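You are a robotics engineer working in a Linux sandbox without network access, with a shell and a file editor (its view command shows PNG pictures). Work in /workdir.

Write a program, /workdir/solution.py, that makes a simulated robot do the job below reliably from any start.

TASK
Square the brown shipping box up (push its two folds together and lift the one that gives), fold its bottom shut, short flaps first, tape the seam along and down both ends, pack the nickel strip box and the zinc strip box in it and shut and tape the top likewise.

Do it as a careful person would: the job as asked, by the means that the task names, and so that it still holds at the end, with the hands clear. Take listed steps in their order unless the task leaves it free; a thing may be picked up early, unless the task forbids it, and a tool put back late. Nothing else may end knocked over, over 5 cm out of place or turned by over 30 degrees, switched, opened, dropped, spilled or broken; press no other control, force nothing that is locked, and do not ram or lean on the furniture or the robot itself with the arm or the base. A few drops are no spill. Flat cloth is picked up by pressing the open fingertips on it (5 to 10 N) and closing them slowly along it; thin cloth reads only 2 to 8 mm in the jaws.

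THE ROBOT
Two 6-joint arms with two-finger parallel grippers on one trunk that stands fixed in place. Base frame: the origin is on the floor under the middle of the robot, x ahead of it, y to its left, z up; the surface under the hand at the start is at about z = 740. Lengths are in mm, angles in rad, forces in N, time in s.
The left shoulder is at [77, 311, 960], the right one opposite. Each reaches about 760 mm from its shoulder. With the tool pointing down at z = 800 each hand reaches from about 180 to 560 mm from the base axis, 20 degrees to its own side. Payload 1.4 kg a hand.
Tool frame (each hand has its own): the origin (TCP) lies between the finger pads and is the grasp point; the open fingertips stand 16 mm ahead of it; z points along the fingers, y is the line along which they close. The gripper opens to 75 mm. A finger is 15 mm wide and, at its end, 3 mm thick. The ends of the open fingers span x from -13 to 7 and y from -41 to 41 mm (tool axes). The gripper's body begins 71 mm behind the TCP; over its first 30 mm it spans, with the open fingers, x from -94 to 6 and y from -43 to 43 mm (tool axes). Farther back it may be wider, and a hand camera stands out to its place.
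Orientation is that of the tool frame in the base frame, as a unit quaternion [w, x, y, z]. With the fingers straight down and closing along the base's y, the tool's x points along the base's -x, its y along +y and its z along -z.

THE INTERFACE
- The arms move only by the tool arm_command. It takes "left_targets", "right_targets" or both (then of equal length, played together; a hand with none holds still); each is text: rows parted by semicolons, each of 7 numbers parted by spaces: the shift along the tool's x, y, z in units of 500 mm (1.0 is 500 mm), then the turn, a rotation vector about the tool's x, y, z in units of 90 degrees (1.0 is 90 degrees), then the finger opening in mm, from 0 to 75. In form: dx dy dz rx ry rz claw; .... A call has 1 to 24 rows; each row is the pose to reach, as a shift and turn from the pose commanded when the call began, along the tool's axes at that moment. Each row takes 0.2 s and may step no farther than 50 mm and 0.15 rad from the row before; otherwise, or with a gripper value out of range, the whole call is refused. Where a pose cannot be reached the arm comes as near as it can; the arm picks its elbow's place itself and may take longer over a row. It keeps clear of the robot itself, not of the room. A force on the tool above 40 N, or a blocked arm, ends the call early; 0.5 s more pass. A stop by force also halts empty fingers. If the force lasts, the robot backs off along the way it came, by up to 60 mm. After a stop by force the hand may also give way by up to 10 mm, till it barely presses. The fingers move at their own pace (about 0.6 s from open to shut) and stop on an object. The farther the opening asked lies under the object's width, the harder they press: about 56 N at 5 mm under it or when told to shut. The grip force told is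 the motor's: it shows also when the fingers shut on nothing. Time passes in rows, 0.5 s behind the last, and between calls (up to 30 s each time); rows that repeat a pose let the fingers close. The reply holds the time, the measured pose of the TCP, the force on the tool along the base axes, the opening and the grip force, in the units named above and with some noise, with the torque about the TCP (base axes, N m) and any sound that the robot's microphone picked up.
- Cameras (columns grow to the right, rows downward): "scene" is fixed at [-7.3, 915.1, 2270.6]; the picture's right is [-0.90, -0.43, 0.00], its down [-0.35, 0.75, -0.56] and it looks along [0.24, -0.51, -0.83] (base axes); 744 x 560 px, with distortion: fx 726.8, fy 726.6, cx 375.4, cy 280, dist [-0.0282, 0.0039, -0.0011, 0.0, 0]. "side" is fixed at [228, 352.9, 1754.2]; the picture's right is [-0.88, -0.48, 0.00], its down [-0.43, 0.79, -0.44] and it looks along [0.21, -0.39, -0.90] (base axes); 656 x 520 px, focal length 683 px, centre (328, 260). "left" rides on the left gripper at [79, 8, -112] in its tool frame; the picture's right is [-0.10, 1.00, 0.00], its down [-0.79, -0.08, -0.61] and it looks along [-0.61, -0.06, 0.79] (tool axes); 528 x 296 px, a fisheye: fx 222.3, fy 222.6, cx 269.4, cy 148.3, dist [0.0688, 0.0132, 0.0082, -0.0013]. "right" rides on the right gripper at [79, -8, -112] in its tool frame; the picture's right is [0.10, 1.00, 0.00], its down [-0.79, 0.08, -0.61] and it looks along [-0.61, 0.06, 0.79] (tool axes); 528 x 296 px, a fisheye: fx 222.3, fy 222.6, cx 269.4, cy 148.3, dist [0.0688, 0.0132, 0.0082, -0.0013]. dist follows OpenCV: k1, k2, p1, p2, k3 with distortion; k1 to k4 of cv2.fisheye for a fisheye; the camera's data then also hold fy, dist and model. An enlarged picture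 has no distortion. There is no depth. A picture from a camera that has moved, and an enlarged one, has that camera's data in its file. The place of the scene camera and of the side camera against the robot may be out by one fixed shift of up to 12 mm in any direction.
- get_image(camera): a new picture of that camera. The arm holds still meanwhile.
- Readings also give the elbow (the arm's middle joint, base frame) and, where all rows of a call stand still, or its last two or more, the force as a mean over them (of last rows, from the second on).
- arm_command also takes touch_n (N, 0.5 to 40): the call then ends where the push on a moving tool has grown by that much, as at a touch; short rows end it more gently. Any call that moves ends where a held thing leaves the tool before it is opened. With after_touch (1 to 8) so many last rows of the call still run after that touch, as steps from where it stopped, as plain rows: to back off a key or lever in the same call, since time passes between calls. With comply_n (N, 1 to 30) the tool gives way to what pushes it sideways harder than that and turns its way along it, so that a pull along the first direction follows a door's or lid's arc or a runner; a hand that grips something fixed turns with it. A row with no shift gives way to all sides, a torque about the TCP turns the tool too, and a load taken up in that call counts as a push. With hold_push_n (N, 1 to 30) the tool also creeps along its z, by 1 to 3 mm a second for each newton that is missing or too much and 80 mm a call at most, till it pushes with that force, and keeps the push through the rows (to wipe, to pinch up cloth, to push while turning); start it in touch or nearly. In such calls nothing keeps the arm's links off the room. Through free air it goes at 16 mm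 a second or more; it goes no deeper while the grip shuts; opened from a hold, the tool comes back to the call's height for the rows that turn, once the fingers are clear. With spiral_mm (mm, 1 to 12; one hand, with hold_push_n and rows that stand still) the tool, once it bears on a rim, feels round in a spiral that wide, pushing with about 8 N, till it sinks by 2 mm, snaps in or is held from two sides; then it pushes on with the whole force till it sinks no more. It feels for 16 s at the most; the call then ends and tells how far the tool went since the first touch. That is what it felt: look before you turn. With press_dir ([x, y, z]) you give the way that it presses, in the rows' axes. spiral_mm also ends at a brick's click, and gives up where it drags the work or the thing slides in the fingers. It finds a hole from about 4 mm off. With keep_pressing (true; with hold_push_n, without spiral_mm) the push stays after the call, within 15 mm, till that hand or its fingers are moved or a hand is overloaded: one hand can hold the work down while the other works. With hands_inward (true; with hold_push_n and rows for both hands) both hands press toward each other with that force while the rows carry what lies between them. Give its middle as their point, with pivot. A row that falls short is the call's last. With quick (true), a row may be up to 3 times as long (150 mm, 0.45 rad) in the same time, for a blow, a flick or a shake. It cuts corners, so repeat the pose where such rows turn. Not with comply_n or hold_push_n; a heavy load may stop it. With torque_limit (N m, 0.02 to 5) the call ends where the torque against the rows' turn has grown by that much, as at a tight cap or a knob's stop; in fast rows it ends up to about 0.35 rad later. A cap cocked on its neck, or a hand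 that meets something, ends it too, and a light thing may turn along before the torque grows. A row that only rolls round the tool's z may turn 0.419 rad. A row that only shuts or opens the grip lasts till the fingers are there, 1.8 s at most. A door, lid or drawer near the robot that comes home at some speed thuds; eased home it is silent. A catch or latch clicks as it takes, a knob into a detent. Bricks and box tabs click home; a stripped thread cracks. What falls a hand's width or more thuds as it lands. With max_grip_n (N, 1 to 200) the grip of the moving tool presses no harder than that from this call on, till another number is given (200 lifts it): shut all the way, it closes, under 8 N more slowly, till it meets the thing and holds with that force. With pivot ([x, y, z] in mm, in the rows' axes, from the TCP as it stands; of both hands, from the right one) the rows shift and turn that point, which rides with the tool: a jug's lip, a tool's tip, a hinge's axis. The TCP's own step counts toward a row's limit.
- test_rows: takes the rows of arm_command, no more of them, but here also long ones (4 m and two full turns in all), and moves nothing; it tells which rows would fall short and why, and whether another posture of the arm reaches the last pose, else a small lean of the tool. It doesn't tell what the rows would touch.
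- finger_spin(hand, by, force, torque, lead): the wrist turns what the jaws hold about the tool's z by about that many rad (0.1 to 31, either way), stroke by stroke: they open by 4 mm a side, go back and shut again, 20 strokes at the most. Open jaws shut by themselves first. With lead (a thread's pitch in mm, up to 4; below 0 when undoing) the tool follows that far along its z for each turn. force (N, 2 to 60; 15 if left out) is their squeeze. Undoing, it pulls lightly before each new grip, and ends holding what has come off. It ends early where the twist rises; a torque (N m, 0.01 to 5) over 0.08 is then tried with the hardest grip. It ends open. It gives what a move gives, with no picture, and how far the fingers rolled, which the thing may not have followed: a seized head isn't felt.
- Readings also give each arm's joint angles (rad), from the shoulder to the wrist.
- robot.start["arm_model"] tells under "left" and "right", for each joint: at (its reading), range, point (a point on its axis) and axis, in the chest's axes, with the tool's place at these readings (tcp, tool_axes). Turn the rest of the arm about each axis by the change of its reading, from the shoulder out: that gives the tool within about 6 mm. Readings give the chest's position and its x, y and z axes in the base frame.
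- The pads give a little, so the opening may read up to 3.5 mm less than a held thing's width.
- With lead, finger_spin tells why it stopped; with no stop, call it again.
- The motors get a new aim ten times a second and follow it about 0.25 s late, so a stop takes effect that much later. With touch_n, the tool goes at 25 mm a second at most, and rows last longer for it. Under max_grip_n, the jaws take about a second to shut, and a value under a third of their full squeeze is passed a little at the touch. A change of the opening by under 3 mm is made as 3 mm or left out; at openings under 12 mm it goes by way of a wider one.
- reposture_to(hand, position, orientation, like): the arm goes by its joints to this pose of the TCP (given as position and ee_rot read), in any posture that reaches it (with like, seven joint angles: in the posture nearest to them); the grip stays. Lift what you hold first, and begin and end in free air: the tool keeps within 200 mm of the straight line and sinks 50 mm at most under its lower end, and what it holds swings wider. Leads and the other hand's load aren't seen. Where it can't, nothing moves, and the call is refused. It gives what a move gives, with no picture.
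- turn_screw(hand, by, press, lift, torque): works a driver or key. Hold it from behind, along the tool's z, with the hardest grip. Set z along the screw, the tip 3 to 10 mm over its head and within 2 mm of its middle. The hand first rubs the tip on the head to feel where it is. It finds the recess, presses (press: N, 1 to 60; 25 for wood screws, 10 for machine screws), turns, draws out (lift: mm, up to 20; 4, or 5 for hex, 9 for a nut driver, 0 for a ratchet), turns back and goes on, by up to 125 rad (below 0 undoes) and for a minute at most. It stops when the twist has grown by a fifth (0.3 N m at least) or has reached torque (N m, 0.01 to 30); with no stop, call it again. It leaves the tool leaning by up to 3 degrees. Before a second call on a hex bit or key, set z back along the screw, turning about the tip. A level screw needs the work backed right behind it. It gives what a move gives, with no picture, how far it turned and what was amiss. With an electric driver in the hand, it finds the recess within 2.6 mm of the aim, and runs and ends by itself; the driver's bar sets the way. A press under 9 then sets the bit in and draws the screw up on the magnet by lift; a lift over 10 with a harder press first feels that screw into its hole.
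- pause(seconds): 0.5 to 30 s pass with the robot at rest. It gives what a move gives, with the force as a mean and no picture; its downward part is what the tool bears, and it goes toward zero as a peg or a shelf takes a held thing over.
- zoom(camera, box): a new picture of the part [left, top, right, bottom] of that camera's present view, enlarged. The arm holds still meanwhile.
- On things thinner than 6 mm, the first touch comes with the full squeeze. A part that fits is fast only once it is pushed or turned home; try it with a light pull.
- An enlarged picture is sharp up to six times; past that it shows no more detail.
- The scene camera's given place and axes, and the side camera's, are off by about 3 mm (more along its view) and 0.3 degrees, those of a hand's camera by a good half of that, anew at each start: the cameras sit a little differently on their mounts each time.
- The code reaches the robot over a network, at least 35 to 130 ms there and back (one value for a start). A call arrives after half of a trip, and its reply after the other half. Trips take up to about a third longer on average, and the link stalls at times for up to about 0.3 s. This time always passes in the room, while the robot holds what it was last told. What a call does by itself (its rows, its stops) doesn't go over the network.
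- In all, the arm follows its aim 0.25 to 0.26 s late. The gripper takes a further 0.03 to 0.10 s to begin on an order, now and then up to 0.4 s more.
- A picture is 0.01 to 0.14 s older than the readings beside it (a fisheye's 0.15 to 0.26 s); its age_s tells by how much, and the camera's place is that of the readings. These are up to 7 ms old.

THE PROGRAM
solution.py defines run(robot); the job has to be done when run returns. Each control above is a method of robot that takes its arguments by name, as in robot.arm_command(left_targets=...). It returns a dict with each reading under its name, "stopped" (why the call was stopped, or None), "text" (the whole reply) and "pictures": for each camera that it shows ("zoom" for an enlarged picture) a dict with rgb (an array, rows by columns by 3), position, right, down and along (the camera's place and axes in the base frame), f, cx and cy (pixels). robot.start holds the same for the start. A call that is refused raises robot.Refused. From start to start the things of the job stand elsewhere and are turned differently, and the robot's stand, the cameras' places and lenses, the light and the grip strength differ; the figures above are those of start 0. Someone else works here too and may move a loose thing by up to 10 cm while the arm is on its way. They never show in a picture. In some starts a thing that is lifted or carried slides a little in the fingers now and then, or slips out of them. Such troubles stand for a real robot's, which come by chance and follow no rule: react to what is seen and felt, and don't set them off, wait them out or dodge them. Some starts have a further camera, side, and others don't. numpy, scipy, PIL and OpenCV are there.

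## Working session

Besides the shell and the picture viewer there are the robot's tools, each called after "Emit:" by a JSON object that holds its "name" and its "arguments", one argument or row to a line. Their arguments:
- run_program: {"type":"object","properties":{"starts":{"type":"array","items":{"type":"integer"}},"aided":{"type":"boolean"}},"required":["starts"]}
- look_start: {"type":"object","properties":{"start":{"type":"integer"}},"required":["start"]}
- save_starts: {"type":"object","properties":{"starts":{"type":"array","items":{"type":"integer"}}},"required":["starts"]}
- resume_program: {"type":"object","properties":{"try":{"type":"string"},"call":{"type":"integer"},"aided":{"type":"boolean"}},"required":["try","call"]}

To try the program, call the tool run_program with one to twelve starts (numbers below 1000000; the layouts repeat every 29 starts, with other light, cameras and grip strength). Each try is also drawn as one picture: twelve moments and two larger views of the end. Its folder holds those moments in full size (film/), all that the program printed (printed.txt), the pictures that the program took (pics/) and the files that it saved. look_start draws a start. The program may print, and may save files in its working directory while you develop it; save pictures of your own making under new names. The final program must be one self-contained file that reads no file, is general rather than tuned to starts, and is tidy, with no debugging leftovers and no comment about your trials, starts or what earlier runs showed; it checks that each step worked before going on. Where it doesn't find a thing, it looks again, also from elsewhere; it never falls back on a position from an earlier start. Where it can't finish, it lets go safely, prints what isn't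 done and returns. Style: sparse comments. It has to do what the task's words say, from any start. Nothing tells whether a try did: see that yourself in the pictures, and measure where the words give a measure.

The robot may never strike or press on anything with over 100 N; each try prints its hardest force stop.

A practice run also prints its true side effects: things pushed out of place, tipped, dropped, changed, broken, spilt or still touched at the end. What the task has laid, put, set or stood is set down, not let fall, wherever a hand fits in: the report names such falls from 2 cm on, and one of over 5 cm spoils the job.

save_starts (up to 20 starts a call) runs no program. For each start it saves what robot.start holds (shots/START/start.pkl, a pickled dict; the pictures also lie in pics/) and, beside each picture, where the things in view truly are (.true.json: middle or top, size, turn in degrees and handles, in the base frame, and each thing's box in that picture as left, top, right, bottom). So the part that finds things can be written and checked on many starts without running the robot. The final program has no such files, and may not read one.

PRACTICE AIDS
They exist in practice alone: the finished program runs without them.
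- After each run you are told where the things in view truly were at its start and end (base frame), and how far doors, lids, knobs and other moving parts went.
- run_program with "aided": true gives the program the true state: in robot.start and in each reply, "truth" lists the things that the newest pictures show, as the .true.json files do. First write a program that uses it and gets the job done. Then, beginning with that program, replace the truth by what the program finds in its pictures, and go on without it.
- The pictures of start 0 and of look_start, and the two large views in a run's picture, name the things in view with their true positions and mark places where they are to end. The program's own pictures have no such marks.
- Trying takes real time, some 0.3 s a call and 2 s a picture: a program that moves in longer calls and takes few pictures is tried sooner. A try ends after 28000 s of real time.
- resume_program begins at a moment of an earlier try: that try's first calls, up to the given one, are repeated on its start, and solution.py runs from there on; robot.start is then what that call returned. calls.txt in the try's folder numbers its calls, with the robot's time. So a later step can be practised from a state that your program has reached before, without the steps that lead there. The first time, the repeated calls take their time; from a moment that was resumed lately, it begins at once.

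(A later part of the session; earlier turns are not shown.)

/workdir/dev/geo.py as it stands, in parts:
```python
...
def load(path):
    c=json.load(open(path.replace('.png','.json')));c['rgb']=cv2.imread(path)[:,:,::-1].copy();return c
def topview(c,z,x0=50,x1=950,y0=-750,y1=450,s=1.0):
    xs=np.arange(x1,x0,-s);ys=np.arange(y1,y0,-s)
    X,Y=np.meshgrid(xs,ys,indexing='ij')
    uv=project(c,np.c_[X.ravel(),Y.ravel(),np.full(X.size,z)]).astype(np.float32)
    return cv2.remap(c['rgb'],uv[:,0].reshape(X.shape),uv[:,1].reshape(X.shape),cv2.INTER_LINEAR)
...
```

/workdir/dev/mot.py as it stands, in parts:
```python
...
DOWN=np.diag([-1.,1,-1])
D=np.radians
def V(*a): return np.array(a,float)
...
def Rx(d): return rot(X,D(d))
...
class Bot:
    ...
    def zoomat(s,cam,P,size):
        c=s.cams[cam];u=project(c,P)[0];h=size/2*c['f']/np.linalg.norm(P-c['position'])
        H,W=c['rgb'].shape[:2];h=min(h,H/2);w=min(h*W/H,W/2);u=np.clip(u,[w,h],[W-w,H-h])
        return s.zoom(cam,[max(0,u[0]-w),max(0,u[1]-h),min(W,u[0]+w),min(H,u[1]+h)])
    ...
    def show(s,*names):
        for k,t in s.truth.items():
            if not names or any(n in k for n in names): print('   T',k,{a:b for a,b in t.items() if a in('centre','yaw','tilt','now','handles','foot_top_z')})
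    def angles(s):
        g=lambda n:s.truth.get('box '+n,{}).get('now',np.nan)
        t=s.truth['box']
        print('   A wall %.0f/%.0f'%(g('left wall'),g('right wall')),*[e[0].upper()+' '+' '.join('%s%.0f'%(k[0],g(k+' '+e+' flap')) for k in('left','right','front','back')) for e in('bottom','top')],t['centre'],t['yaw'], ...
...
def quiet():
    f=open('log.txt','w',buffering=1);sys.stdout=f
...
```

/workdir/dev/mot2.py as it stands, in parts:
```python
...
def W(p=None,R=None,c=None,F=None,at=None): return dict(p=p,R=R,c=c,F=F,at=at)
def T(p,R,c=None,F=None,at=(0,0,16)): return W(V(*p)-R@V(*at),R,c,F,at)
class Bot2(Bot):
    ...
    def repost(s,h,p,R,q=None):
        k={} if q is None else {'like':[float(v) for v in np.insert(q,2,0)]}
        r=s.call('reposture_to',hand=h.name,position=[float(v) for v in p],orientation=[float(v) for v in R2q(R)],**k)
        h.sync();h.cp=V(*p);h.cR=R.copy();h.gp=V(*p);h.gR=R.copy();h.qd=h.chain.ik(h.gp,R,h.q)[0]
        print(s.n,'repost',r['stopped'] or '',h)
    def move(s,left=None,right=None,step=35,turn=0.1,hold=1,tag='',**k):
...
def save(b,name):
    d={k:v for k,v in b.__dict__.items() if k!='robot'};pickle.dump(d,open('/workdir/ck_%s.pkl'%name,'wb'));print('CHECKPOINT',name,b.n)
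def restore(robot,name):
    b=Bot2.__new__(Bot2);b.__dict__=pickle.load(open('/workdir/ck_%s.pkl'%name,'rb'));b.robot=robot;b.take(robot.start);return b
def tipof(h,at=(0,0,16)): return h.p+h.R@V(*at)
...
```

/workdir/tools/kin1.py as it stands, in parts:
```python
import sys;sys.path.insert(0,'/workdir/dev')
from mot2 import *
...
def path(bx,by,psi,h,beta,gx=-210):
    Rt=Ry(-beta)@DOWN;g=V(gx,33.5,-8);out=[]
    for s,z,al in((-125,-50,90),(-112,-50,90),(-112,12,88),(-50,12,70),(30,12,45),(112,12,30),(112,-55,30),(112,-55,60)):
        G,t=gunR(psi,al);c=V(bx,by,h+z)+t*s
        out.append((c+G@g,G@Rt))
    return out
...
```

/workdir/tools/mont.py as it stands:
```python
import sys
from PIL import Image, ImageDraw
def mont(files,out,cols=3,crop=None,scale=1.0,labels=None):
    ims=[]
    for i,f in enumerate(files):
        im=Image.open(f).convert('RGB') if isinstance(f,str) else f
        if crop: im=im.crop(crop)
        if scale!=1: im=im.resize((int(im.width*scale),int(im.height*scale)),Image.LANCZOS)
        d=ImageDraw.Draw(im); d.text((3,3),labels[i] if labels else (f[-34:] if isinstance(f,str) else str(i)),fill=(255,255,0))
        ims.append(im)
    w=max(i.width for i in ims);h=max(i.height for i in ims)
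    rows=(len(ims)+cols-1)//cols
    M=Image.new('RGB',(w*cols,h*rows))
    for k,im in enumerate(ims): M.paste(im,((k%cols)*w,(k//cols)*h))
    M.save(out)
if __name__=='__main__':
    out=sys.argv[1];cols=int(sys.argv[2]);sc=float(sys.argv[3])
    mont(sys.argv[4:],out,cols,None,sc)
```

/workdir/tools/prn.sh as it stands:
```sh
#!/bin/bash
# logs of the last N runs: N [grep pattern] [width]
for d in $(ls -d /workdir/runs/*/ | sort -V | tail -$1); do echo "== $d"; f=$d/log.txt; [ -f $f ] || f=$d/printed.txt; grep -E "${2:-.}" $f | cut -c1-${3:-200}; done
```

```bash
cd /workdir; tools/prn.sh 1 . 160; d=$(ls -d runs/*/ | sort -V | tail -1); python3 tools/mont.py view/b.png 3 1.0 $(ls $d/pics/*.png | grep -v /000_ | sort -V)
```

```text
== /workdir/runs/023_start24/
1 repost  r p(437,-445,866) e(-10,-0,2) eR(1,2,-3) f(-0,-0,3) gap75 q(-23,12,125,4,84,-6)
2  r p(439,-444,764) e(-9,1,-0) eR(1,2,-1) f(-5,-1,12) gap75 q(-23,30,132,-21,83,-7)  
[ 306.6 -422.5  800.1]
6  r p(451,-447,917) e(3,-2,3) eR(-0,-1,-1) f(-1,0,-2) gap75 q(-23,8,119,11,84,-7)  
7 repost  l p(441,-39,878) e(-8,-7,13) eR(-0,1,-3) f(1,-1,2) gap75 q(48,37,83,30,120,42)
8  l p(446,-34,770) e(-3,-2,6) eR(-0,0,-1) f(-1,-0,4) gap75 q(48,48,91,11,121,43)  
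[311.4 -35.3 801.9]
12  l p(450,-35,911) e(1,-4,-3) eR(-0,0,-1) f(-1,-0,-2) gap75 q(47,36,77,37,121,43)  
```

View /workdir/view/b.png

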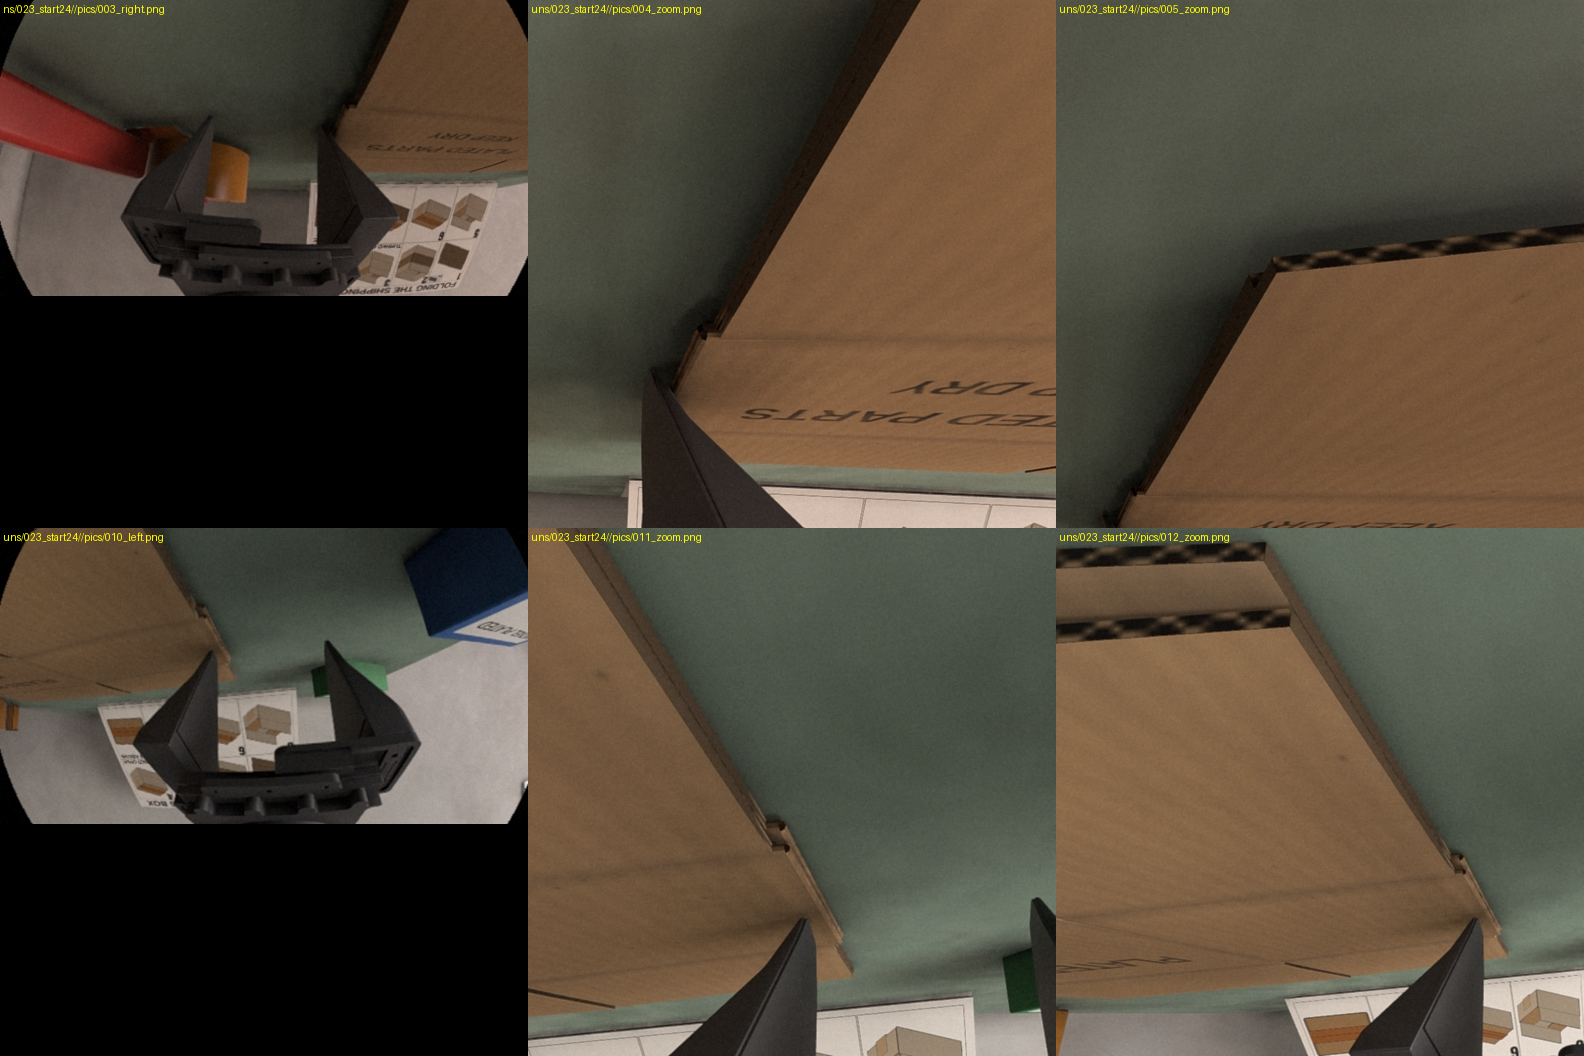

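```bash
cd /workdir; python3 - <<'E'
from PIL import Image
import sys;sys.path.insert(0,'tools')
from mont import mont
import numpy as np
P='runs/023_start24/pics/'
def c(f,b):
    im=Image.open(P+f).convert('RGB').crop(b).resize((600,600),Image.BICUBIC)
    a=np.asarray(im)/255.;return Image.fromarray((np.clip(a*1.5,0,1)**.6*255).astype('uint8'))
mont([c('004_zoom.png',(120,290,240,410)),c('011_zoom.png',(210,270,340,400))],'view/b.png',2)
E
```

```text
(no output)
```

View /workdir/view/b.png

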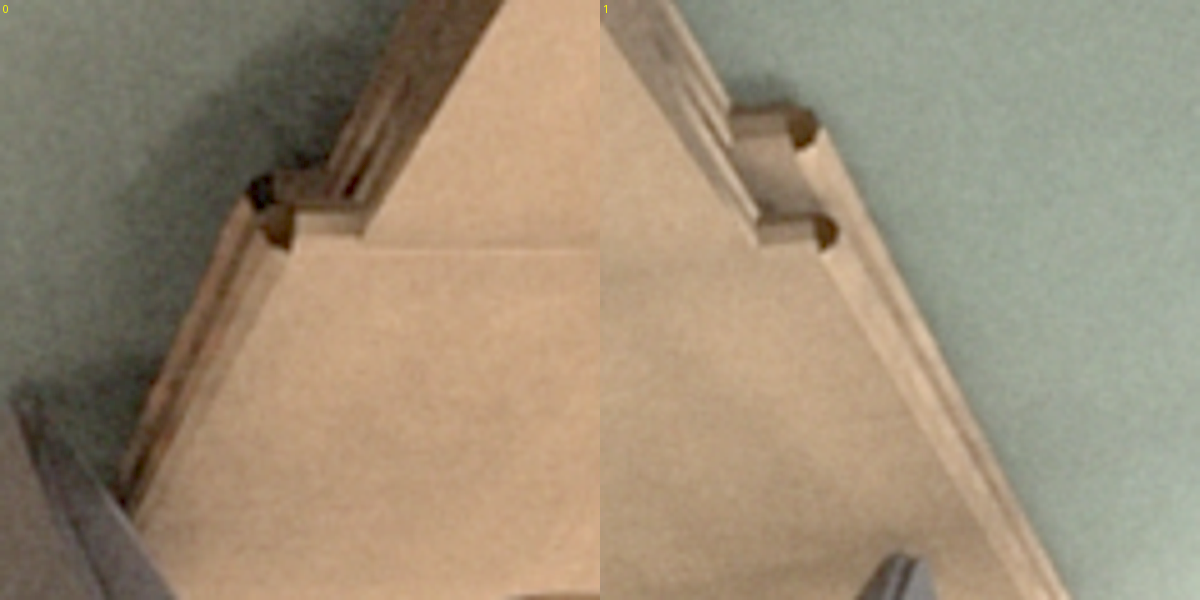

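```bash
cd /workdir; python3 - <<'E'
import sys;sys.path.insert(0,'dev');sys.path.insert(0,'tools')
from geo import *
from mont import mont
from PIL import Image
ims=[];lab=[]
for s in (26,24,16,11,4,6,1,3,28,17,8,23):
    c=load(f'shots/{s}/pics/000_scene.png');t=topview(c,740,50,900,-800,450,2.5)
    for x in range(100,900,100): cv2.line(t,(0,int((900-x)/2.5)),(8,int((900-x)/2.5)),(255,255,0),1);cv2.putText(t,str(x),(10,int((900-x)/2.5)+3),0,.3,(255,255,0))
    for y in range(-700,450,100): cv2.line(t,(int((450-y)/2.5),332),(int((450-y)/2.5),340),(255,255,0),1);cv2.putText(t,str(y),(int((450-y)/2.5)-10,328),0,.3,(255,255,0))
    ims.append(Image.fromarray(t));lab.append(str(s))
mont(ims,'view/b.png',3,labels=lab)
E
```

```text
(no output)
```

View /workdir/view/b.png

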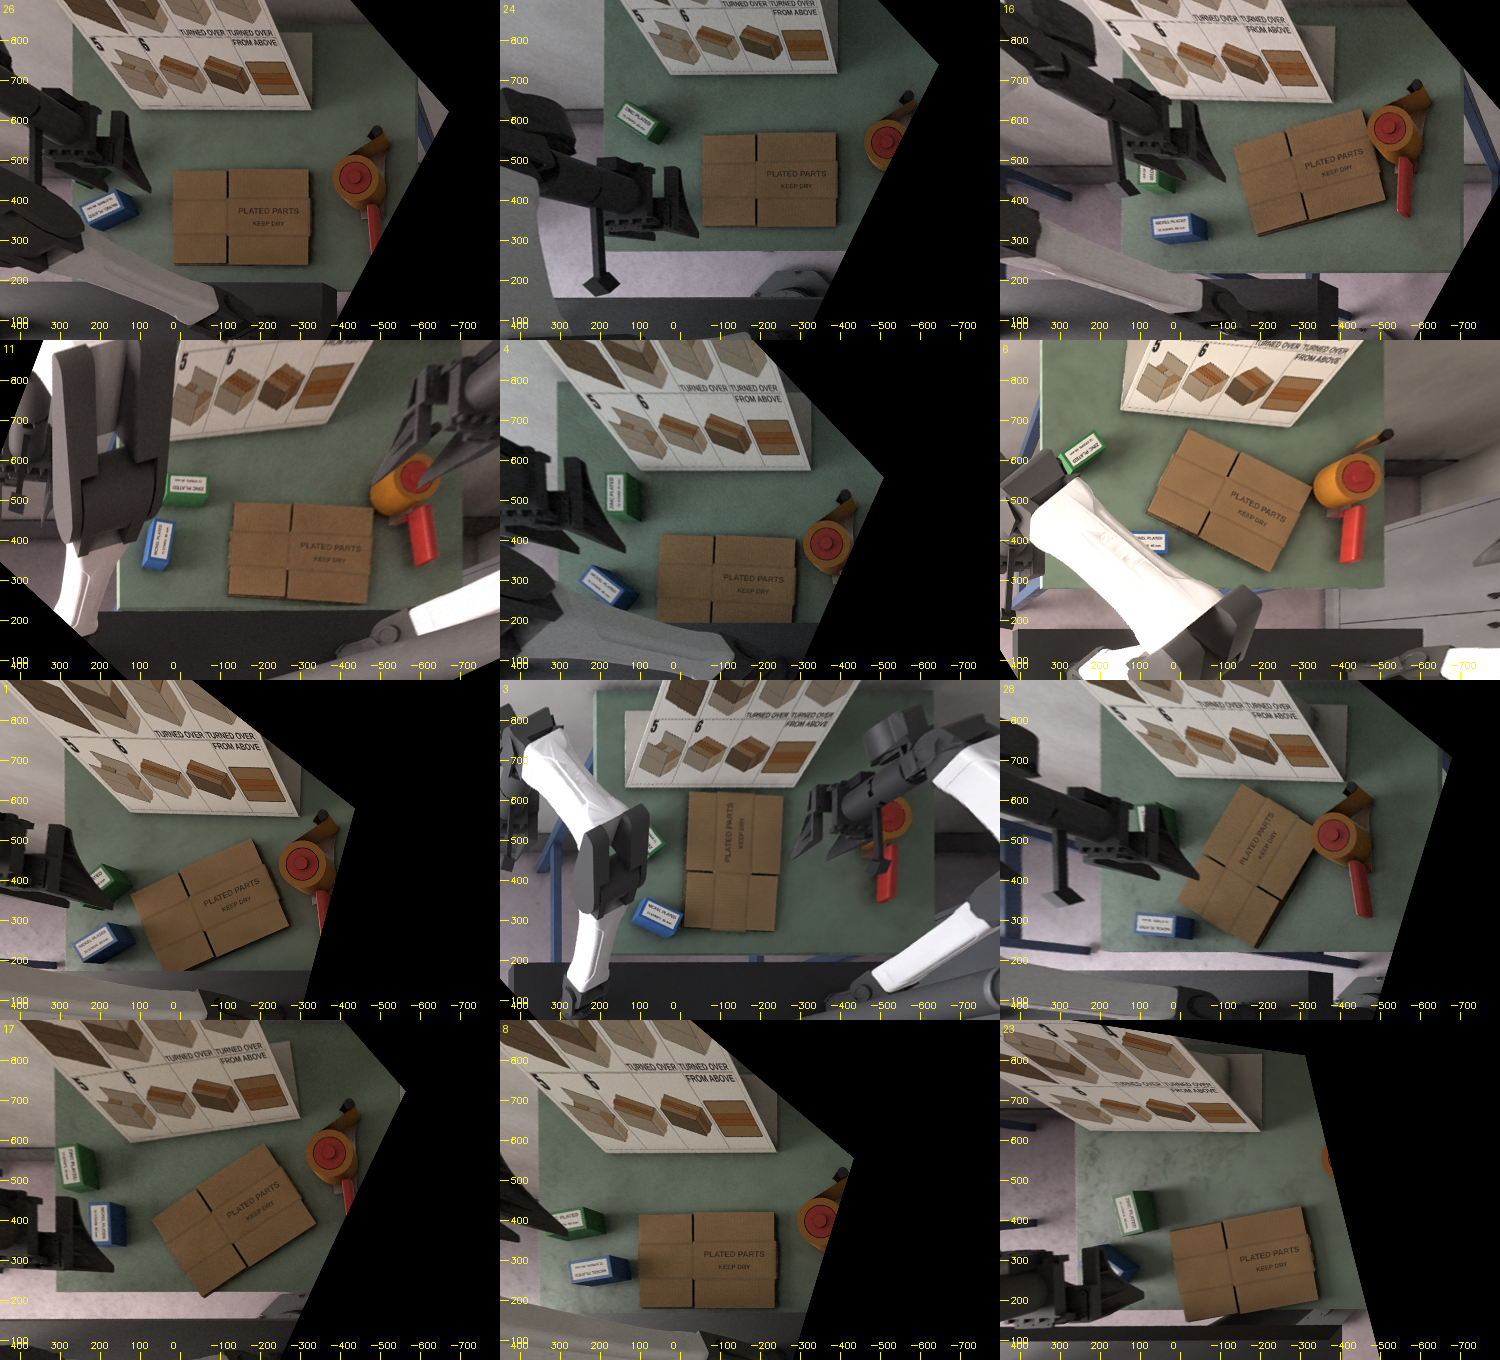

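```bash
cd /workdir; cat > solution.py <<'E'
import sys;sys.path.insert(0,'/workdir/dev')
from steps import *
def run(robot):
    quiet();b=Bot2(robot);L,R=b.L,b.R;b.verbose=False
    b.repost(R,V(300,-380,950),DOWN)
    Rg=Rz(-65)@DOWN
    b.repost(L,V(361,136,900),Rg)
    b.move(left=W((361,136,760),Rg,75),step=20)
    b.move(left=W(c=0),hold=3)
    b.move(left=[W((361,136,800)),W((245,200,800),DOWN),W((245,200,759))],step=20)
    b.move(left=W(c=75),hold=3)
    b.move(left=W((280,200,880)))
    b.move(right=[T((350,-200,800),DOWN,75),T((350,-200,750),DOWN,75,-6*Z)],step=20,hold=2)
    b.move(right=[T((350,-140,750),DOWN),T((350,-140,750),DOWN,F=0*Z),T((350,-140,800),DOWN),T((330,-300,900),DOWN)],step=15)
    b.pic('side');b.angles()
    save(b,'a')
    b.verbose=True
    def look(tag):
        b.pic('right');b.zoomat('right',tipof(R),50);b.zoomat('side',V(350,-70,780),450)
        print('  ',tag,'tips',tipof(L),tipof(R),'gap',R.gap,b.truth['box']['centre'],b.truth['box']['yaw'],b.truth['box']['tilt'],b.truth['box left wall']['now']);return b.truth['box left wall']['now']
    RL=Rx(-45)@DOWN;RR=Rx(40)@DOWN
    c=b.truth['box']['centre'];x,y=c[0],c[1]
    b.move(left=T((x+5,y+106,790),RL,0,0*Z),right=T((x,y-258,790),RR,0,0*Z))
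    b.move(left=T((x+5,y+106,742),RL,0,-2*Z),right=T((x,y-258,742),RR,0,-2*Z),step=15,hold=2);look('table')
    zt=tipof(R)[2];zg=zt+3
    b.move(right=[T((x,y-258,zg+2),RR,0,0*Z),T((x,y-250,zg),RR)]);look('hover')
    b.move(right=T((x,y-226,zg),RR),step=4);look('pushed')
    b.move(right=W(F=(0,8,0)),left=W(F=(0,-6,-2)));look('squeezed')
    b.move(right=T((x,y-226,zg+22),RR),step=5);look('lifted')
    b.move(left=W(F=(0,-14,-2)),right=W(F=(0,14,-1.4)));look('14')
    b.move(left=W(F=(0,-14,-2)),right=W(F=(0,14,-1.4)),hold=22);look('14 waited')
E
```

```text
(no output)
```

Emit:
{"name": "run_program", "arguments": {
  "starts": [26],
  "aided": true
}}

```text
start 26: the program ran to its end; ended at 44 s after 40 calls; force stops 0; side effects: ct carton is still touched; ct carton right is still touched; picture: runs/024_start26/film.png
truly, at the start (base frame, mm): brown shipping box middle [350.0, -105.0, 742.0], turned -90.0 degrees; nickel strip box middle [361.0, 136.0, 758.0], turned 115.0 degrees; brown shipping box inside top [310.0, -105.0, 813.0], turned -90.0 degrees; zinc strip box middle [473.0, 180.0, 758.0], turned 133.0 degrees; brown shipping box left bottom flap middle [273.0, -75.0, 748.0], turned to 0.0 degrees (shut 90.0, open 0.0); brown shipping box front bottom flap middle [269.0, -105.0, 742.0], turned to 0.0 degrees (shut 90.0, open 0.0); brown shipping box left wall middle [350.0, -75.0, 748.0], turned to 2.0 degrees (shut 90.0, open 0.0); brown shipping box back bottom flap middle [269.0, -245.0, 751.0], turned to 0.0 degrees (shut 90.0, open 0.0); brown shipping box back wall middle [350.0, -245.0, 751.0], turned to 178.0 degrees (shut 90.0, open 0.0); brown shipping box left top flap middle [427.0, -75.0, 748.0],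 turned to 0.0 degrees (shut 90.0, open 0.0); brown shipping box front top flap middle [431.0, -105.0, 742.0], turned to 0.0 degrees (shut 90.0, open 0.0); brown shipping box right bottom flap middle [273.0, -275.0, 744.0], turned to -0.0 degrees (shut 90.0, open 0.0); brown shipping box right wall middle [350.0, -275.0, 744.0], turned to 2.0 degrees (shut 90.0, open 0.0); brown shipping box back top flap middle [431.0, -245.0, 751.0], turned to 0.0 degrees (shut 90.0, open 0.0); brown shipping box right top flap middle [428.0, -275.0, 744.0], turned to -0.0 degrees (shut 90.0, open 0.0); red tape gun middle [389.0, -488.0, 769.0], turned 5.0 degrees
truly, at the end (base frame, mm): brown shipping box middle [359.0, -39.0, 749.0], turned -90.0 degrees; nickel strip box middle [246.0, 212.0, 758.0], turned 180.0 degrees; brown shipping box inside top [320.0, -34.0, 820.0], turned -90.0 degrees; zinc strip box middle [473.0, 180.0, 758.0], turned 133.0 degrees; brown shipping box left wall middle [359.0, -9.0, 753.0], turned to 2.0 degrees (shut 90.0, open 0.0); brown shipping box right wall middle [360.0, -209.0, 763.0], turned to 2.0 degrees (shut 90.0, open 0.0); brown shipping box left bottom flap middle [282.0, -9.0, 753.0], turned to 0.0 degrees (shut 90.0, open 0.0); brown shipping box back wall middle [360.0, -178.0, 767.0], turned to 178.0 degrees (shut 90.0, open 0.0); brown shipping box left top flap middle [437.0, -9.0, 753.0], turned to 0.0 degrees (shut 90.0, open 0.0); brown shipping box right bottom flap middle [282.0, -209.0, 763.0], turned to 0.0 degrees (shut 90.0, open 0.0); brown shipping box front bottom flap middle [278.0, -39.0, 749.0], turned to 0.1 degrees (shut 90.0, open 0.0); brown shipping box back bottom flap middle [278.0, -178.0, 767.0],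 turned to 0.0 degrees (shut 90.0, open 0.0); brown shipping box front top flap middle [441.0, -39.0, 749.0], turned to 0.0 degrees (shut 90.0, open 0.0); brown shipping box back top flap middle [441.0, -178.0, 767.0], turned to 0.0 degrees (shut 90.0, open 0.0); red tape gun middle [389.0, -488.0, 769.0], turned 5.0 degrees; box leaflet middle [714.0, -135.0, 873.0], turned -90.0 degrees
truly, parts that move: brown shipping box left bottom flap turns from 90 (shut) to 0 (open) degrees: 0 at the start, 0 to 0 on the way, 0 at the end; brown shipping box front bottom flap turns from 90 (shut) to 0 (open) degrees: 0 at the start, 0 to 0.1 on the way, 0.1 at the end; brown shipping box left wall turns from 90 (shut) to 0 (open) degrees: 2 at the start, 2 to 2 on the way, 2 at the end; brown shipping box back bottom flap turns from 90 (shut) to 0 (open) degrees: 0 at the start, 0 to 0 on the way, 0 at the end; brown shipping box back wall turns from 90 (shut) to 0 (open) degrees: 178 at the start, 178 to 178 on the way, 178 at the end; brown shipping box left top flap turns from 90 (shut) to 0 (open) degrees: 0 at the start, 0 to 0 on the way, 0 at the end; brown shipping box front top flap turns from 90 (shut) to 0 (open) degrees: 0 at the start, 0 to 0 on the way, 0 at the end; brown shipping box right bottom flap turns from 90 (shut) to 0 (open) degrees: -0 at the start, -0 to -0 on the way, 0 at the end
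```

```bash
cd /workdir; tools/prn.sh 1 . 200; d=$(ls -d runs/*/ | sort -V | tail -1); python3 tools/mont.py view/b.png 4 0.7 $(ls $d/pics/*zoom.png | sort -V | awk 'NR%2==1')
```

```text
== /workdir/runs/024_start26/
1 repost  r p(299,-377,949) e(-1,3,-1) eR(1,2,-3) f(4,-0,1) gap75 q(-16,7,105,70,90,-13)
2 repost  l p(352,139,903) e(-9,3,3) eR(0,1,0) f(-5,1,-0) gap75 q(33,24,93,64,90,-32)
   A wall 2/2 B l0 r0 f0 b0 T l0 r-0 f0 b0 [358.0, -52.0, 742.0] -90.0 0
CHECKPOINT a 11
12  l p(363,67,801) e(0,2,-0) eR(1,0,0) f(-2,2,2) gap0 q(19,35,116,12,48,25) r p(359,-321,802) e(1,-1,-0) eR(-0,0,-0) f(-5,1,1) gap0 q(-20,40,103,53,53,-25)  
13  l p(355,68,758) e(-8,2,5) eR(0,2,0) f(-2,4,8) gap0 q(19,43,117,5,47,26) r p(357,-321,750) e(-1,-1,-4) eR(-0,-1,0) f(1,0,1) gap0 q(-21,48,104,44,53,-26)  
   table tips [354.71  56.42 746.76] [ 357.32 -310.77  738.1 ] gap 0.0 [358.0, -52.0, 742.0] -90.0 0 2.0
17  r p(354,-309,752) e(-4,4,-2) eR(0,1,0) f(3,-3,-2) gap0 q(-19,47,105,44,52,-24)  
   hover tips [354.68  56.45 746.83] [ 353.61 -298.21  739.63] gap 0.0 [358.0, -52.0, 742.0] -90.0 0 2.0
21  r p(355,-292,749) e(-3,-3,-5) eR(-0,0,-0) f(3,-5,-2) gap0 q(-16,46,108,39,52,-20)  
   pushed tips [354.69  56.55 746.83] [ 354.74 -281.36  736.4 ] gap 0.0 [358.0, -40.0, 742.0] -89.0 0 2.0
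25  l p(355,66,759) e(-8,1,6) eR(-0,2,0) f(-4,10,8) gap0 q(19,43,116,5,47,26) r p(355,-289,750) e(-3,-1,-4) eR(-0,0,-0) f(3,-11,-2) gap0 q(-16,46,109,39,52,-20)  
   squeezed tips [354.76  55.1  747.78] [ 354.97 -278.92  737.34] gap 0.0 [359.0, -39.0, 742.0] -90.0 0 2.0
29  r p(354,-288,772) e(-4,-0,-3) eR(0,0,-0) f(1,-10,-3) gap0 q(-16,42,109,42,52,-20)  
   lifted tips [354.76  55.1  747.78] [ 354.34 -278.09  759.97] gap 0.0 [359.0, -39.0, 748.0] -90.0 4 2.0
33  l p(355,65,760) e(-8,-1,6) eR(-1,2,0) f(-3,16,7) gap0 q(19,43,116,4,47,26) r p(354,-287,772) e(-4,1,-3) eR(0,1,-0) f(1,-15,-2) gap0 q(-16,42,109,42,52,-20)  
   14 tips [354.88  53.35 748.53] [ 354.4  -276.54  760.21] gap 0.0 [359.0, -39.0, 748.0] -90.0 4 2.0
37  l p(356,65,760) e(-7,-1,7) eR(-1,2,0) f(-2,16,7) gap0 q(19,43,116,4,47,26) r p(355,-287,773) e(-3,1,-3) eR(0,0,-0) f(1,-16,-1) gap0 q(-16,42,109,42,52,-20)  
   14 waited tips [355.6   53.13 748.75] [ 354.53 -276.56  760.49] gap 0.0 [359.0, -39.0, 749.0] -90.0 4 2.0
```

View /workdir/view/b.png

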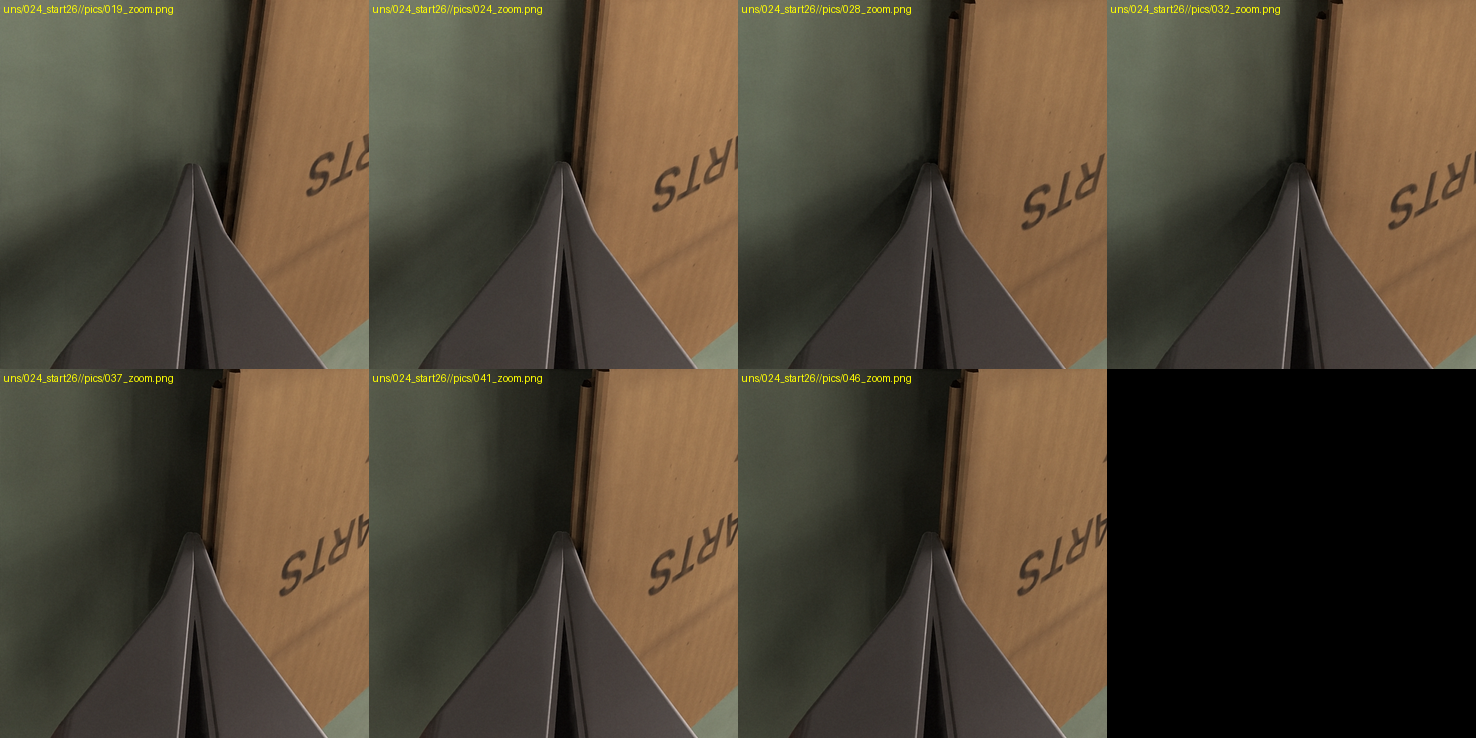

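```bash
cd /workdir; cat > solution.py <<'E'
import sys;sys.path.insert(0,'/workdir/dev')
from steps import *
def run(robot):
    quiet();b=restore(robot,'a');L,R=b.L,b.R;b.verbose=False
    Rg=Rz(-47)@DOWN
    b.move(left=[W((473,180,880),Rg),W((473,180,760),Rg,75)],step=20)
    b.move(left=W(c=0),hold=3)
    Rg=Rz(0)@Ry(-15)@DOWN
    b.move(left=[W((473,180,800)),W((520,220,800),Rz(0)@DOWN),W((520,225,759))],step=20)
    b.move(left=W(c=75),hold=3)
    b.move(left=[W((520,225,850)),W((400,150,880))])
    b.pic('side');b.show('strip')
    save(b,'a2')
    def look():
        b.zoomat('side',V(350,-70,780),450);return b.truth['box left wall']['now']
    for tl,gl,tr,gr in [(-45,0,40,g) for g in (0,4,6,8,10)]+[(-45,0,10,0),(-45,0,16,0),(-35,0,25,12),(-35,0,25,15),(-25,0,25,12),(-25,4,25,12)]:
        RL=Rx(tl)@DOWN;RR=Rx(tr)@DOWN
        c=b.truth['box']['centre'];x=c[0];y=min(c[1],-45)
        aL=(0,-gl/2-2.5,16);aR=(0,gr/2+2.5,16)
        lowL=(0,gl/2+2.5,16);lowR=(0,-gr/2-2.5,16)
        hL=(gl+5)*np.sin(D(-tl));hR=(gr+5)*np.sin(D(tr))
        yl=c[1]+101;a0=(0,2.5,16)
        b.move(left=T((x,yl,790),RL,gl,0*Z,aL),right=T((x,yl-350,790),RR,0,0*Z,a0))
        b.move(left=T((x,yl,740+hL),RL,gl,-2*Z,aL),right=T((x,yl-350,743),RR,0,-2*Z,a0),step=15,hold=2)
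        zt=tipof(R,a0)[2];yl=tipof(L,aL)[1];zl=tipof(L,lowL)[2]
        b.move(right=[T((x,yl-348,zt+5),RR,0,0*Z,a0),T((x,yl-324,zt+4),RR,0,0*Z,a0)],step=5)
        yc=tipof(R,a0)[1];d0=tipof(L,aL)[1]-yc
        b.move(right=T((x,yc-6,756),RR,0,0*Z,a0))
        b.move(right=T((x,yc-6,756),RR,gr,0*Z,aR),hold=4)
        yy=yc-2
        b.move(right=T((x,yy,738+hR),RR,gr,-2*Z,aR),step=5,hold=2)
        p1=tipof(R,aR);g1=R.gap
        b.move(right=T((x,yc,738+hR),RR,gr,(0,8,0),aR),left=W(F=(0,-6,-2)))
        p2=tipof(R,aR)
        b.move(right=T((x,yc,738+hR+26),RR,gr,None,aR),step=5)
        for f in (10,14,18,22,26):
            r=b.move(left=W(F=(0,-f,-2)),right=W(F=(0,f,-f*.1)),hold=1)
            a=look()
            if r['stopped'] or a>5: break
        print('RES',tl,gl,tr,gr,'gap %.1f %.1f zl %.1f zt %.1f d0 %.1f'%(g1,R.gap,zl,zt,d0),'down',p1[1:]-(yc,0),'sq',p2[1:]-(yc,0),'d %.1f'%(tipof(L,aL)[1]-tipof(R,aR)[1]),'f',f,'angle',a,'tilt',b.truth['box']['tilt'],r['stopped'])
        b.move(left=W(F=(0,-6,-2)),right=W(F=(0,8,0)))
        b.move(right=T((x,yc,742+hR),RR,gr,None,aR),step=8)
        b.move(left=T((x,yl+10,752),RL,gl,0*Z,aL),right=T((x,yc-15,752),RR,gr,0*Z,aR))
        b.move(left=T((x,yl+10,810),RL,at=aL),right=T((x,yc-15,810),RR,at=aR))
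        if look()>2.05:
            b.move(right=[T((x,yl-200,830),RR),T((x,yl-200,752),RR,F=-8*Z)],hold=4)
            b.move(right=T((x,yl-200,830),RR,F=0*Z));print('   flattened',look())
            b.move(right=T((x,yc-15,830),RR))
E
```

```text
(no output)
```

Emit:
{"name": "resume_program", "arguments": {
  "try": "024_start26",
  "call": 11,
  "aided": true
}}

```text
start 26: the program ran to its end; ended at 296 s after 221 calls; force stops 0; side effects: none; picture: runs/025_start26/film.png
truly, at the start (base frame, mm): brown shipping box middle [350.0, -105.0, 742.0], turned -90.0 degrees; nickel strip box middle [361.0, 136.0, 758.0], turned 115.0 degrees; brown shipping box inside top [310.0, -105.0, 813.0], turned -90.0 degrees; zinc strip box middle [473.0, 180.0, 758.0], turned 133.0 degrees; brown shipping box left bottom flap middle [273.0, -75.0, 748.0], turned to 0.0 degrees (shut 90.0, open 0.0); brown shipping box front bottom flap middle [269.0, -105.0, 742.0], turned to 0.0 degrees (shut 90.0, open 0.0); brown shipping box left wall middle [350.0, -75.0, 748.0], turned to 2.0 degrees (shut 90.0, open 0.0); brown shipping box back bottom flap middle [269.0, -245.0, 751.0], turned to 0.0 degrees (shut 90.0, open 0.0); brown shipping box back wall middle [350.0, -245.0, 751.0], turned to 178.0 degrees (shut 90.0, open 0.0); brown shipping box left top flap middle [427.0, -75.0, 748.0], turned to 0.0 degrees (shut 90.0, open 0.0); brown shipping box front top flap middle [431.0, -105.0, 742.0], turned to 0.0 degrees (shut 90.0, open 0.0); brown shipping box right bottom flap middle [273.0, -275.0, 744.0], turned to -0.0 degrees (shut 90.0, open 0.0); brown shipping box right wall middle [350.0, -275.0, 744.0], turned to 2.0 degrees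 (shut 90.0, open 0.0); brown shipping box back top flap middle [431.0, -245.0, 751.0], turned to 0.0 degrees (shut 90.0, open 0.0); brown shipping box right top flap middle [428.0, -275.0, 744.0], turned to -0.0 degrees (shut 90.0, open 0.0); red tape gun middle [389.0, -488.0, 769.0], turned 5.0 degrees
truly, at the end (base frame, mm): brown shipping box middle [395.0, 27.0, 742.0], turned -91.0 degrees; nickel strip box middle [246.0, 212.0, 758.0], turned 180.0 degrees; brown shipping box inside top [356.0, 27.0, 813.0], turned -91.0 degrees; zinc strip box middle [519.0, 223.0, 758.0], turned 179.0 degrees; brown shipping box left wall middle [396.0, 57.0, 748.0], turned to 2.0 degrees (shut 90.0, open 0.0); brown shipping box right wall middle [393.0, -144.0, 744.0], turned to 2.0 degrees (shut 90.0, open 0.0); brown shipping box left top flap middle [473.0, 56.0, 748.0], turned to -0.0 degrees (shut 90.0, open 0.0); brown shipping box left bottom flap middle [318.0, 58.0, 748.0], turned to 0.0 degrees (shut 90.0, open 0.0); brown shipping box right top flap middle [471.0, -144.0, 744.0], turned to 0.3 degrees (shut 90.0, open 0.0); brown shipping box back wall middle [394.0, -113.0, 751.0], turned to 178.0 degrees (shut 90.0, open 0.0); brown shipping box right bottom flap middle [316.0, -143.0, 744.0], turned to 0.1 degrees (shut 90.0, open 0.0); brown shipping box front top flap middle [477.0, 26.0, 742.0], turned to 0.4 degrees (shut 90.0, open 0.0); brown shipping box back top flap middle [475.0, -114.0, 750.0], turned to 0.1 degrees (shut 90.0, open 0.0); brown shipping box front bottom flap middle [314.0, 27.0, 742.0], turned to 0.1 degrees (shut 90.0, open 0.0); brown shipping box back bottom flap middle [312.0, -112.0, 750.0], turned to 0.1 degrees (shut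 90.0, open 0.0); red tape gun middle [389.0, -488.0, 769.0], turned 5.0 degrees
truly, parts that move: brown shipping box left bottom flap turns from 90 (shut) to 0 (open) degrees: 0 at the start, 0 to 0 on the way, 0 at the end; brown shipping box front bottom flap turns from 90 (shut) to 0 (open) degrees: 0 at the start, 0 to 0.1 on the way, 0.1 at the end; brown shipping box left wall turns from 90 (shut) to 0 (open) degrees: 2 at the start, 2 to 12.8 on the way, 2 at the end; brown shipping box back bottom flap turns from 90 (shut) to 0 (open) degrees: 0 at the start, 0 to 0.1 on the way, 0.1 at the end; brown shipping box back wall turns from 90 (shut) to 0 (open) degrees: 178 at the start, 167.2 to 178 on the way, 178 at the end; brown shipping box left top flap turns from 90 (shut) to 0 (open) degrees: 0 at the start, 0 to 0 on the way, -0 at the end; brown shipping box front top flap turns from 90 (shut) to 0 (open) degrees: 0 at the start, 0 to 0.7 on the way, 0.4 at the end; brown shipping box right bottom flap turns from 90 (shut) to 0 (open) degrees: -0 at the start, -0 to 0.1 on the way, 0.1 at the end
```

```bash
cd /workdir; tools/prn.sh 1 . 220
```

```text
== /workdir/runs/025_start26/
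   T nickel strip box {'centre': [246.0, 212.0, 758.0], 'yaw': 180.0, 'tilt': 0, 'foot_top_z': [740.0, 776.0]}
   T zinc strip box {'centre': [519.0, 223.0, 758.0], 'yaw': 179.0, 'tilt': 0, 'foot_top_z': [740.0, 776.0]}
CHECKPOINT a2 17
RES -45 0 40 0 gap 0.0 0.0 zl 745.3 zt 737.5 d0 333.2 down [ -3.71 735.46] sq [  0.96 737.05] d 320.2 f 26 angle 2.0 tilt 4 None
RES -45 0 40 4 gap 4.0 3.1 zl 744.7 zt 739.3 d0 333.8 down [ -3.74 738.77] sq [  0.68 740.65] d 325.5 f 14 angle 11.1 tilt 1 None
RES -45 0 40 6 gap 5.9 5.1 zl 744.5 zt 737.2 d0 332.8 down [ -4.85 740.1 ] sq [ -0.13 741.48] d 323.9 f 14 angle 12.8 tilt 0 None
RES -45 0 40 8 gap 7.9 7.0 zl 744.3 zt 738.0 d0 333.4 down [ -4.22 741.66] sq [  0.75 742.99] d 324.1 f 14 angle 12.4 tilt 0 None
RES -45 0 40 10 gap 9.9 9.2 zl 744.3 zt 739.1 d0 333.8 down [ -3.99 743.16] sq [  0.38 744.4 ] d 324.9 f 14 angle 12.4 tilt 0 None
RES -45 0 10 0 gap 0.0 0.0 zl 744.1 zt 738.8 d0 332.6 down [ -7.71 737.63] sq [  0.33 737.93] d 317.4 f 26 angle 2.0 tilt 4 None
RES -45 0 16 0 gap 0.0 0.0 zl 743.8 zt 739.6 d0 332.6 down [ -1.47 737.14] sq [  2.38 738.21] d 316.9 f 26 angle 2.0 tilt 4 None
RES -35 0 25 12 gap 12.1 11.0 zl 742.5 zt 740.8 d0 331.4 down [ -3.34 742.78] sq [  1.17 743.93] d 320.4 f 14 angle 12.4 tilt 0 None
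RES -35 0 25 15 gap 15.0 16.3 zl 742.5 zt 740.3 d0 332.0 down [ -1.88 744.31] sq [ 15.78 749.94] d 301.9 f 22 angle 11.8 tilt 1 None
RES -25 0 25 12 gap 11.9 13.6 zl 741.2 zt 740.9 d0 330.0 down [ -2.33 746.11] sq [ 13.71 750.17] d 300.5 f 26 angle 2.0 tilt 3 None
RES -25 4 25 12 gap 12.1 11.0 zl 741.6 zt 741.7 d0 331.2 down [ -2.97 743.31] sq [  1.14 744.36] d 320.3 f 14 angle 11.8 tilt 0 None
```

```bash
cd /workdir; cat > dev/steps.py <<'E'
from mot2 import *
CAMPOS={'left':V(79,8,-112),'right':V(79,-8,-112)}
RL=Rx(-35)@DOWN;RR=Rx(38)@DOWN;GR=7;aL=(0,-2.5,16);aR=(0,GR/2+2.5,16);a0=(0,2.5,16)
def pop(b,x,yl):
    L,R=b.L,b.R;hR=7
    b.move(left=T((x,yl,790),RL,0,0*Z,aL),right=T((x,yl-350,790),RR,0,0*Z,a0))
    b.move(left=T((x,yl,743),RL,0,-2*Z,aL),right=T((x,yl-350,743),RR,0,-2*Z,a0),step=15,hold=2)
    zt=tipof(R,a0)[2];yl=tipof(L,aL)[1]
    b.move(right=[T((x,yl-348,zt+5),RR,0,0*Z,a0),T((x,yl-324,zt+4),RR,0,0*Z,a0)],step=5)
    yc=tipof(R,a0)[1]
    b.move(right=T((x,yc-6,756),RR,0,0*Z,a0))
    b.move(right=T((x,yc-6,756),RR,GR,0*Z,aR),hold=4)
    b.move(right=T((x,yc-2,738+hR),RR,GR,-2*Z,aR),step=5,hold=2)
    b.move(right=T((x,yc,738+hR),RR,GR,(0,8,0),aR),left=W(F=(0,-6,-2)))
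    print('seat',tipof(R,aR)[1]-yc)
    b.move(right=T((x,yc,738+hR+28),RR,GR,None,aR),step=5)
    b.move(left=W(F=(0,-18,-2)),right=W(F=(0,18,-1.8)),hold=2)
    return yc+135
def arcpt(x,yf,th):
    t=D(th);d=V(0,-np.cos(t),np.sin(t));n=V(0,-np.sin(t),-np.cos(t))
    s=min(18,max(0,th-20)*.4)
    u=d if th>69 else V(0,-np.cos(D(69)),np.sin(D(69)))
    return V(x,yf,742)+135*d-s*u+min(3,s/3)*n
E
cat > solution.py <<'E'
import sys;sys.path.insert(0,'/workdir/dev')
from steps import *
def run(robot):
    quiet();b=restore(robot,'a2');L,R=b.L,b.R
    def look():
        b.zoomat('side',V(350,-70,780),450);b.angles()
    c=b.truth['box']['centre'];x,y=c[0],c[1]
    yf=pop(b,x,y+101);b.verbose=True;look()
    A=lambda t,**k:T(arcpt(x,yf,t),RR,at=aR,**k)
    b.move(left=W(F=(0,-4,-2)),right=A(20,F=(0,4,0)),step=8);look()
    b.move(right=[A(t,F=0*Z) for t in range(25,91,5)]);look()
    b.move(left=[T((x,y+130,760),RL,F=0*Z),T((x,y+260,850),RL)]);look()
    save(b,'b')
    for m in (120,135,150):
        b.move(right=[A(t) for t in range(95,m+1,5)]);look()
        b.move(right=[A(t) for t in range(m,54,-5)]);look()
        b.move(right=[A(t) for t in range(60,91,5)])
E
```

```text
(no output)
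```

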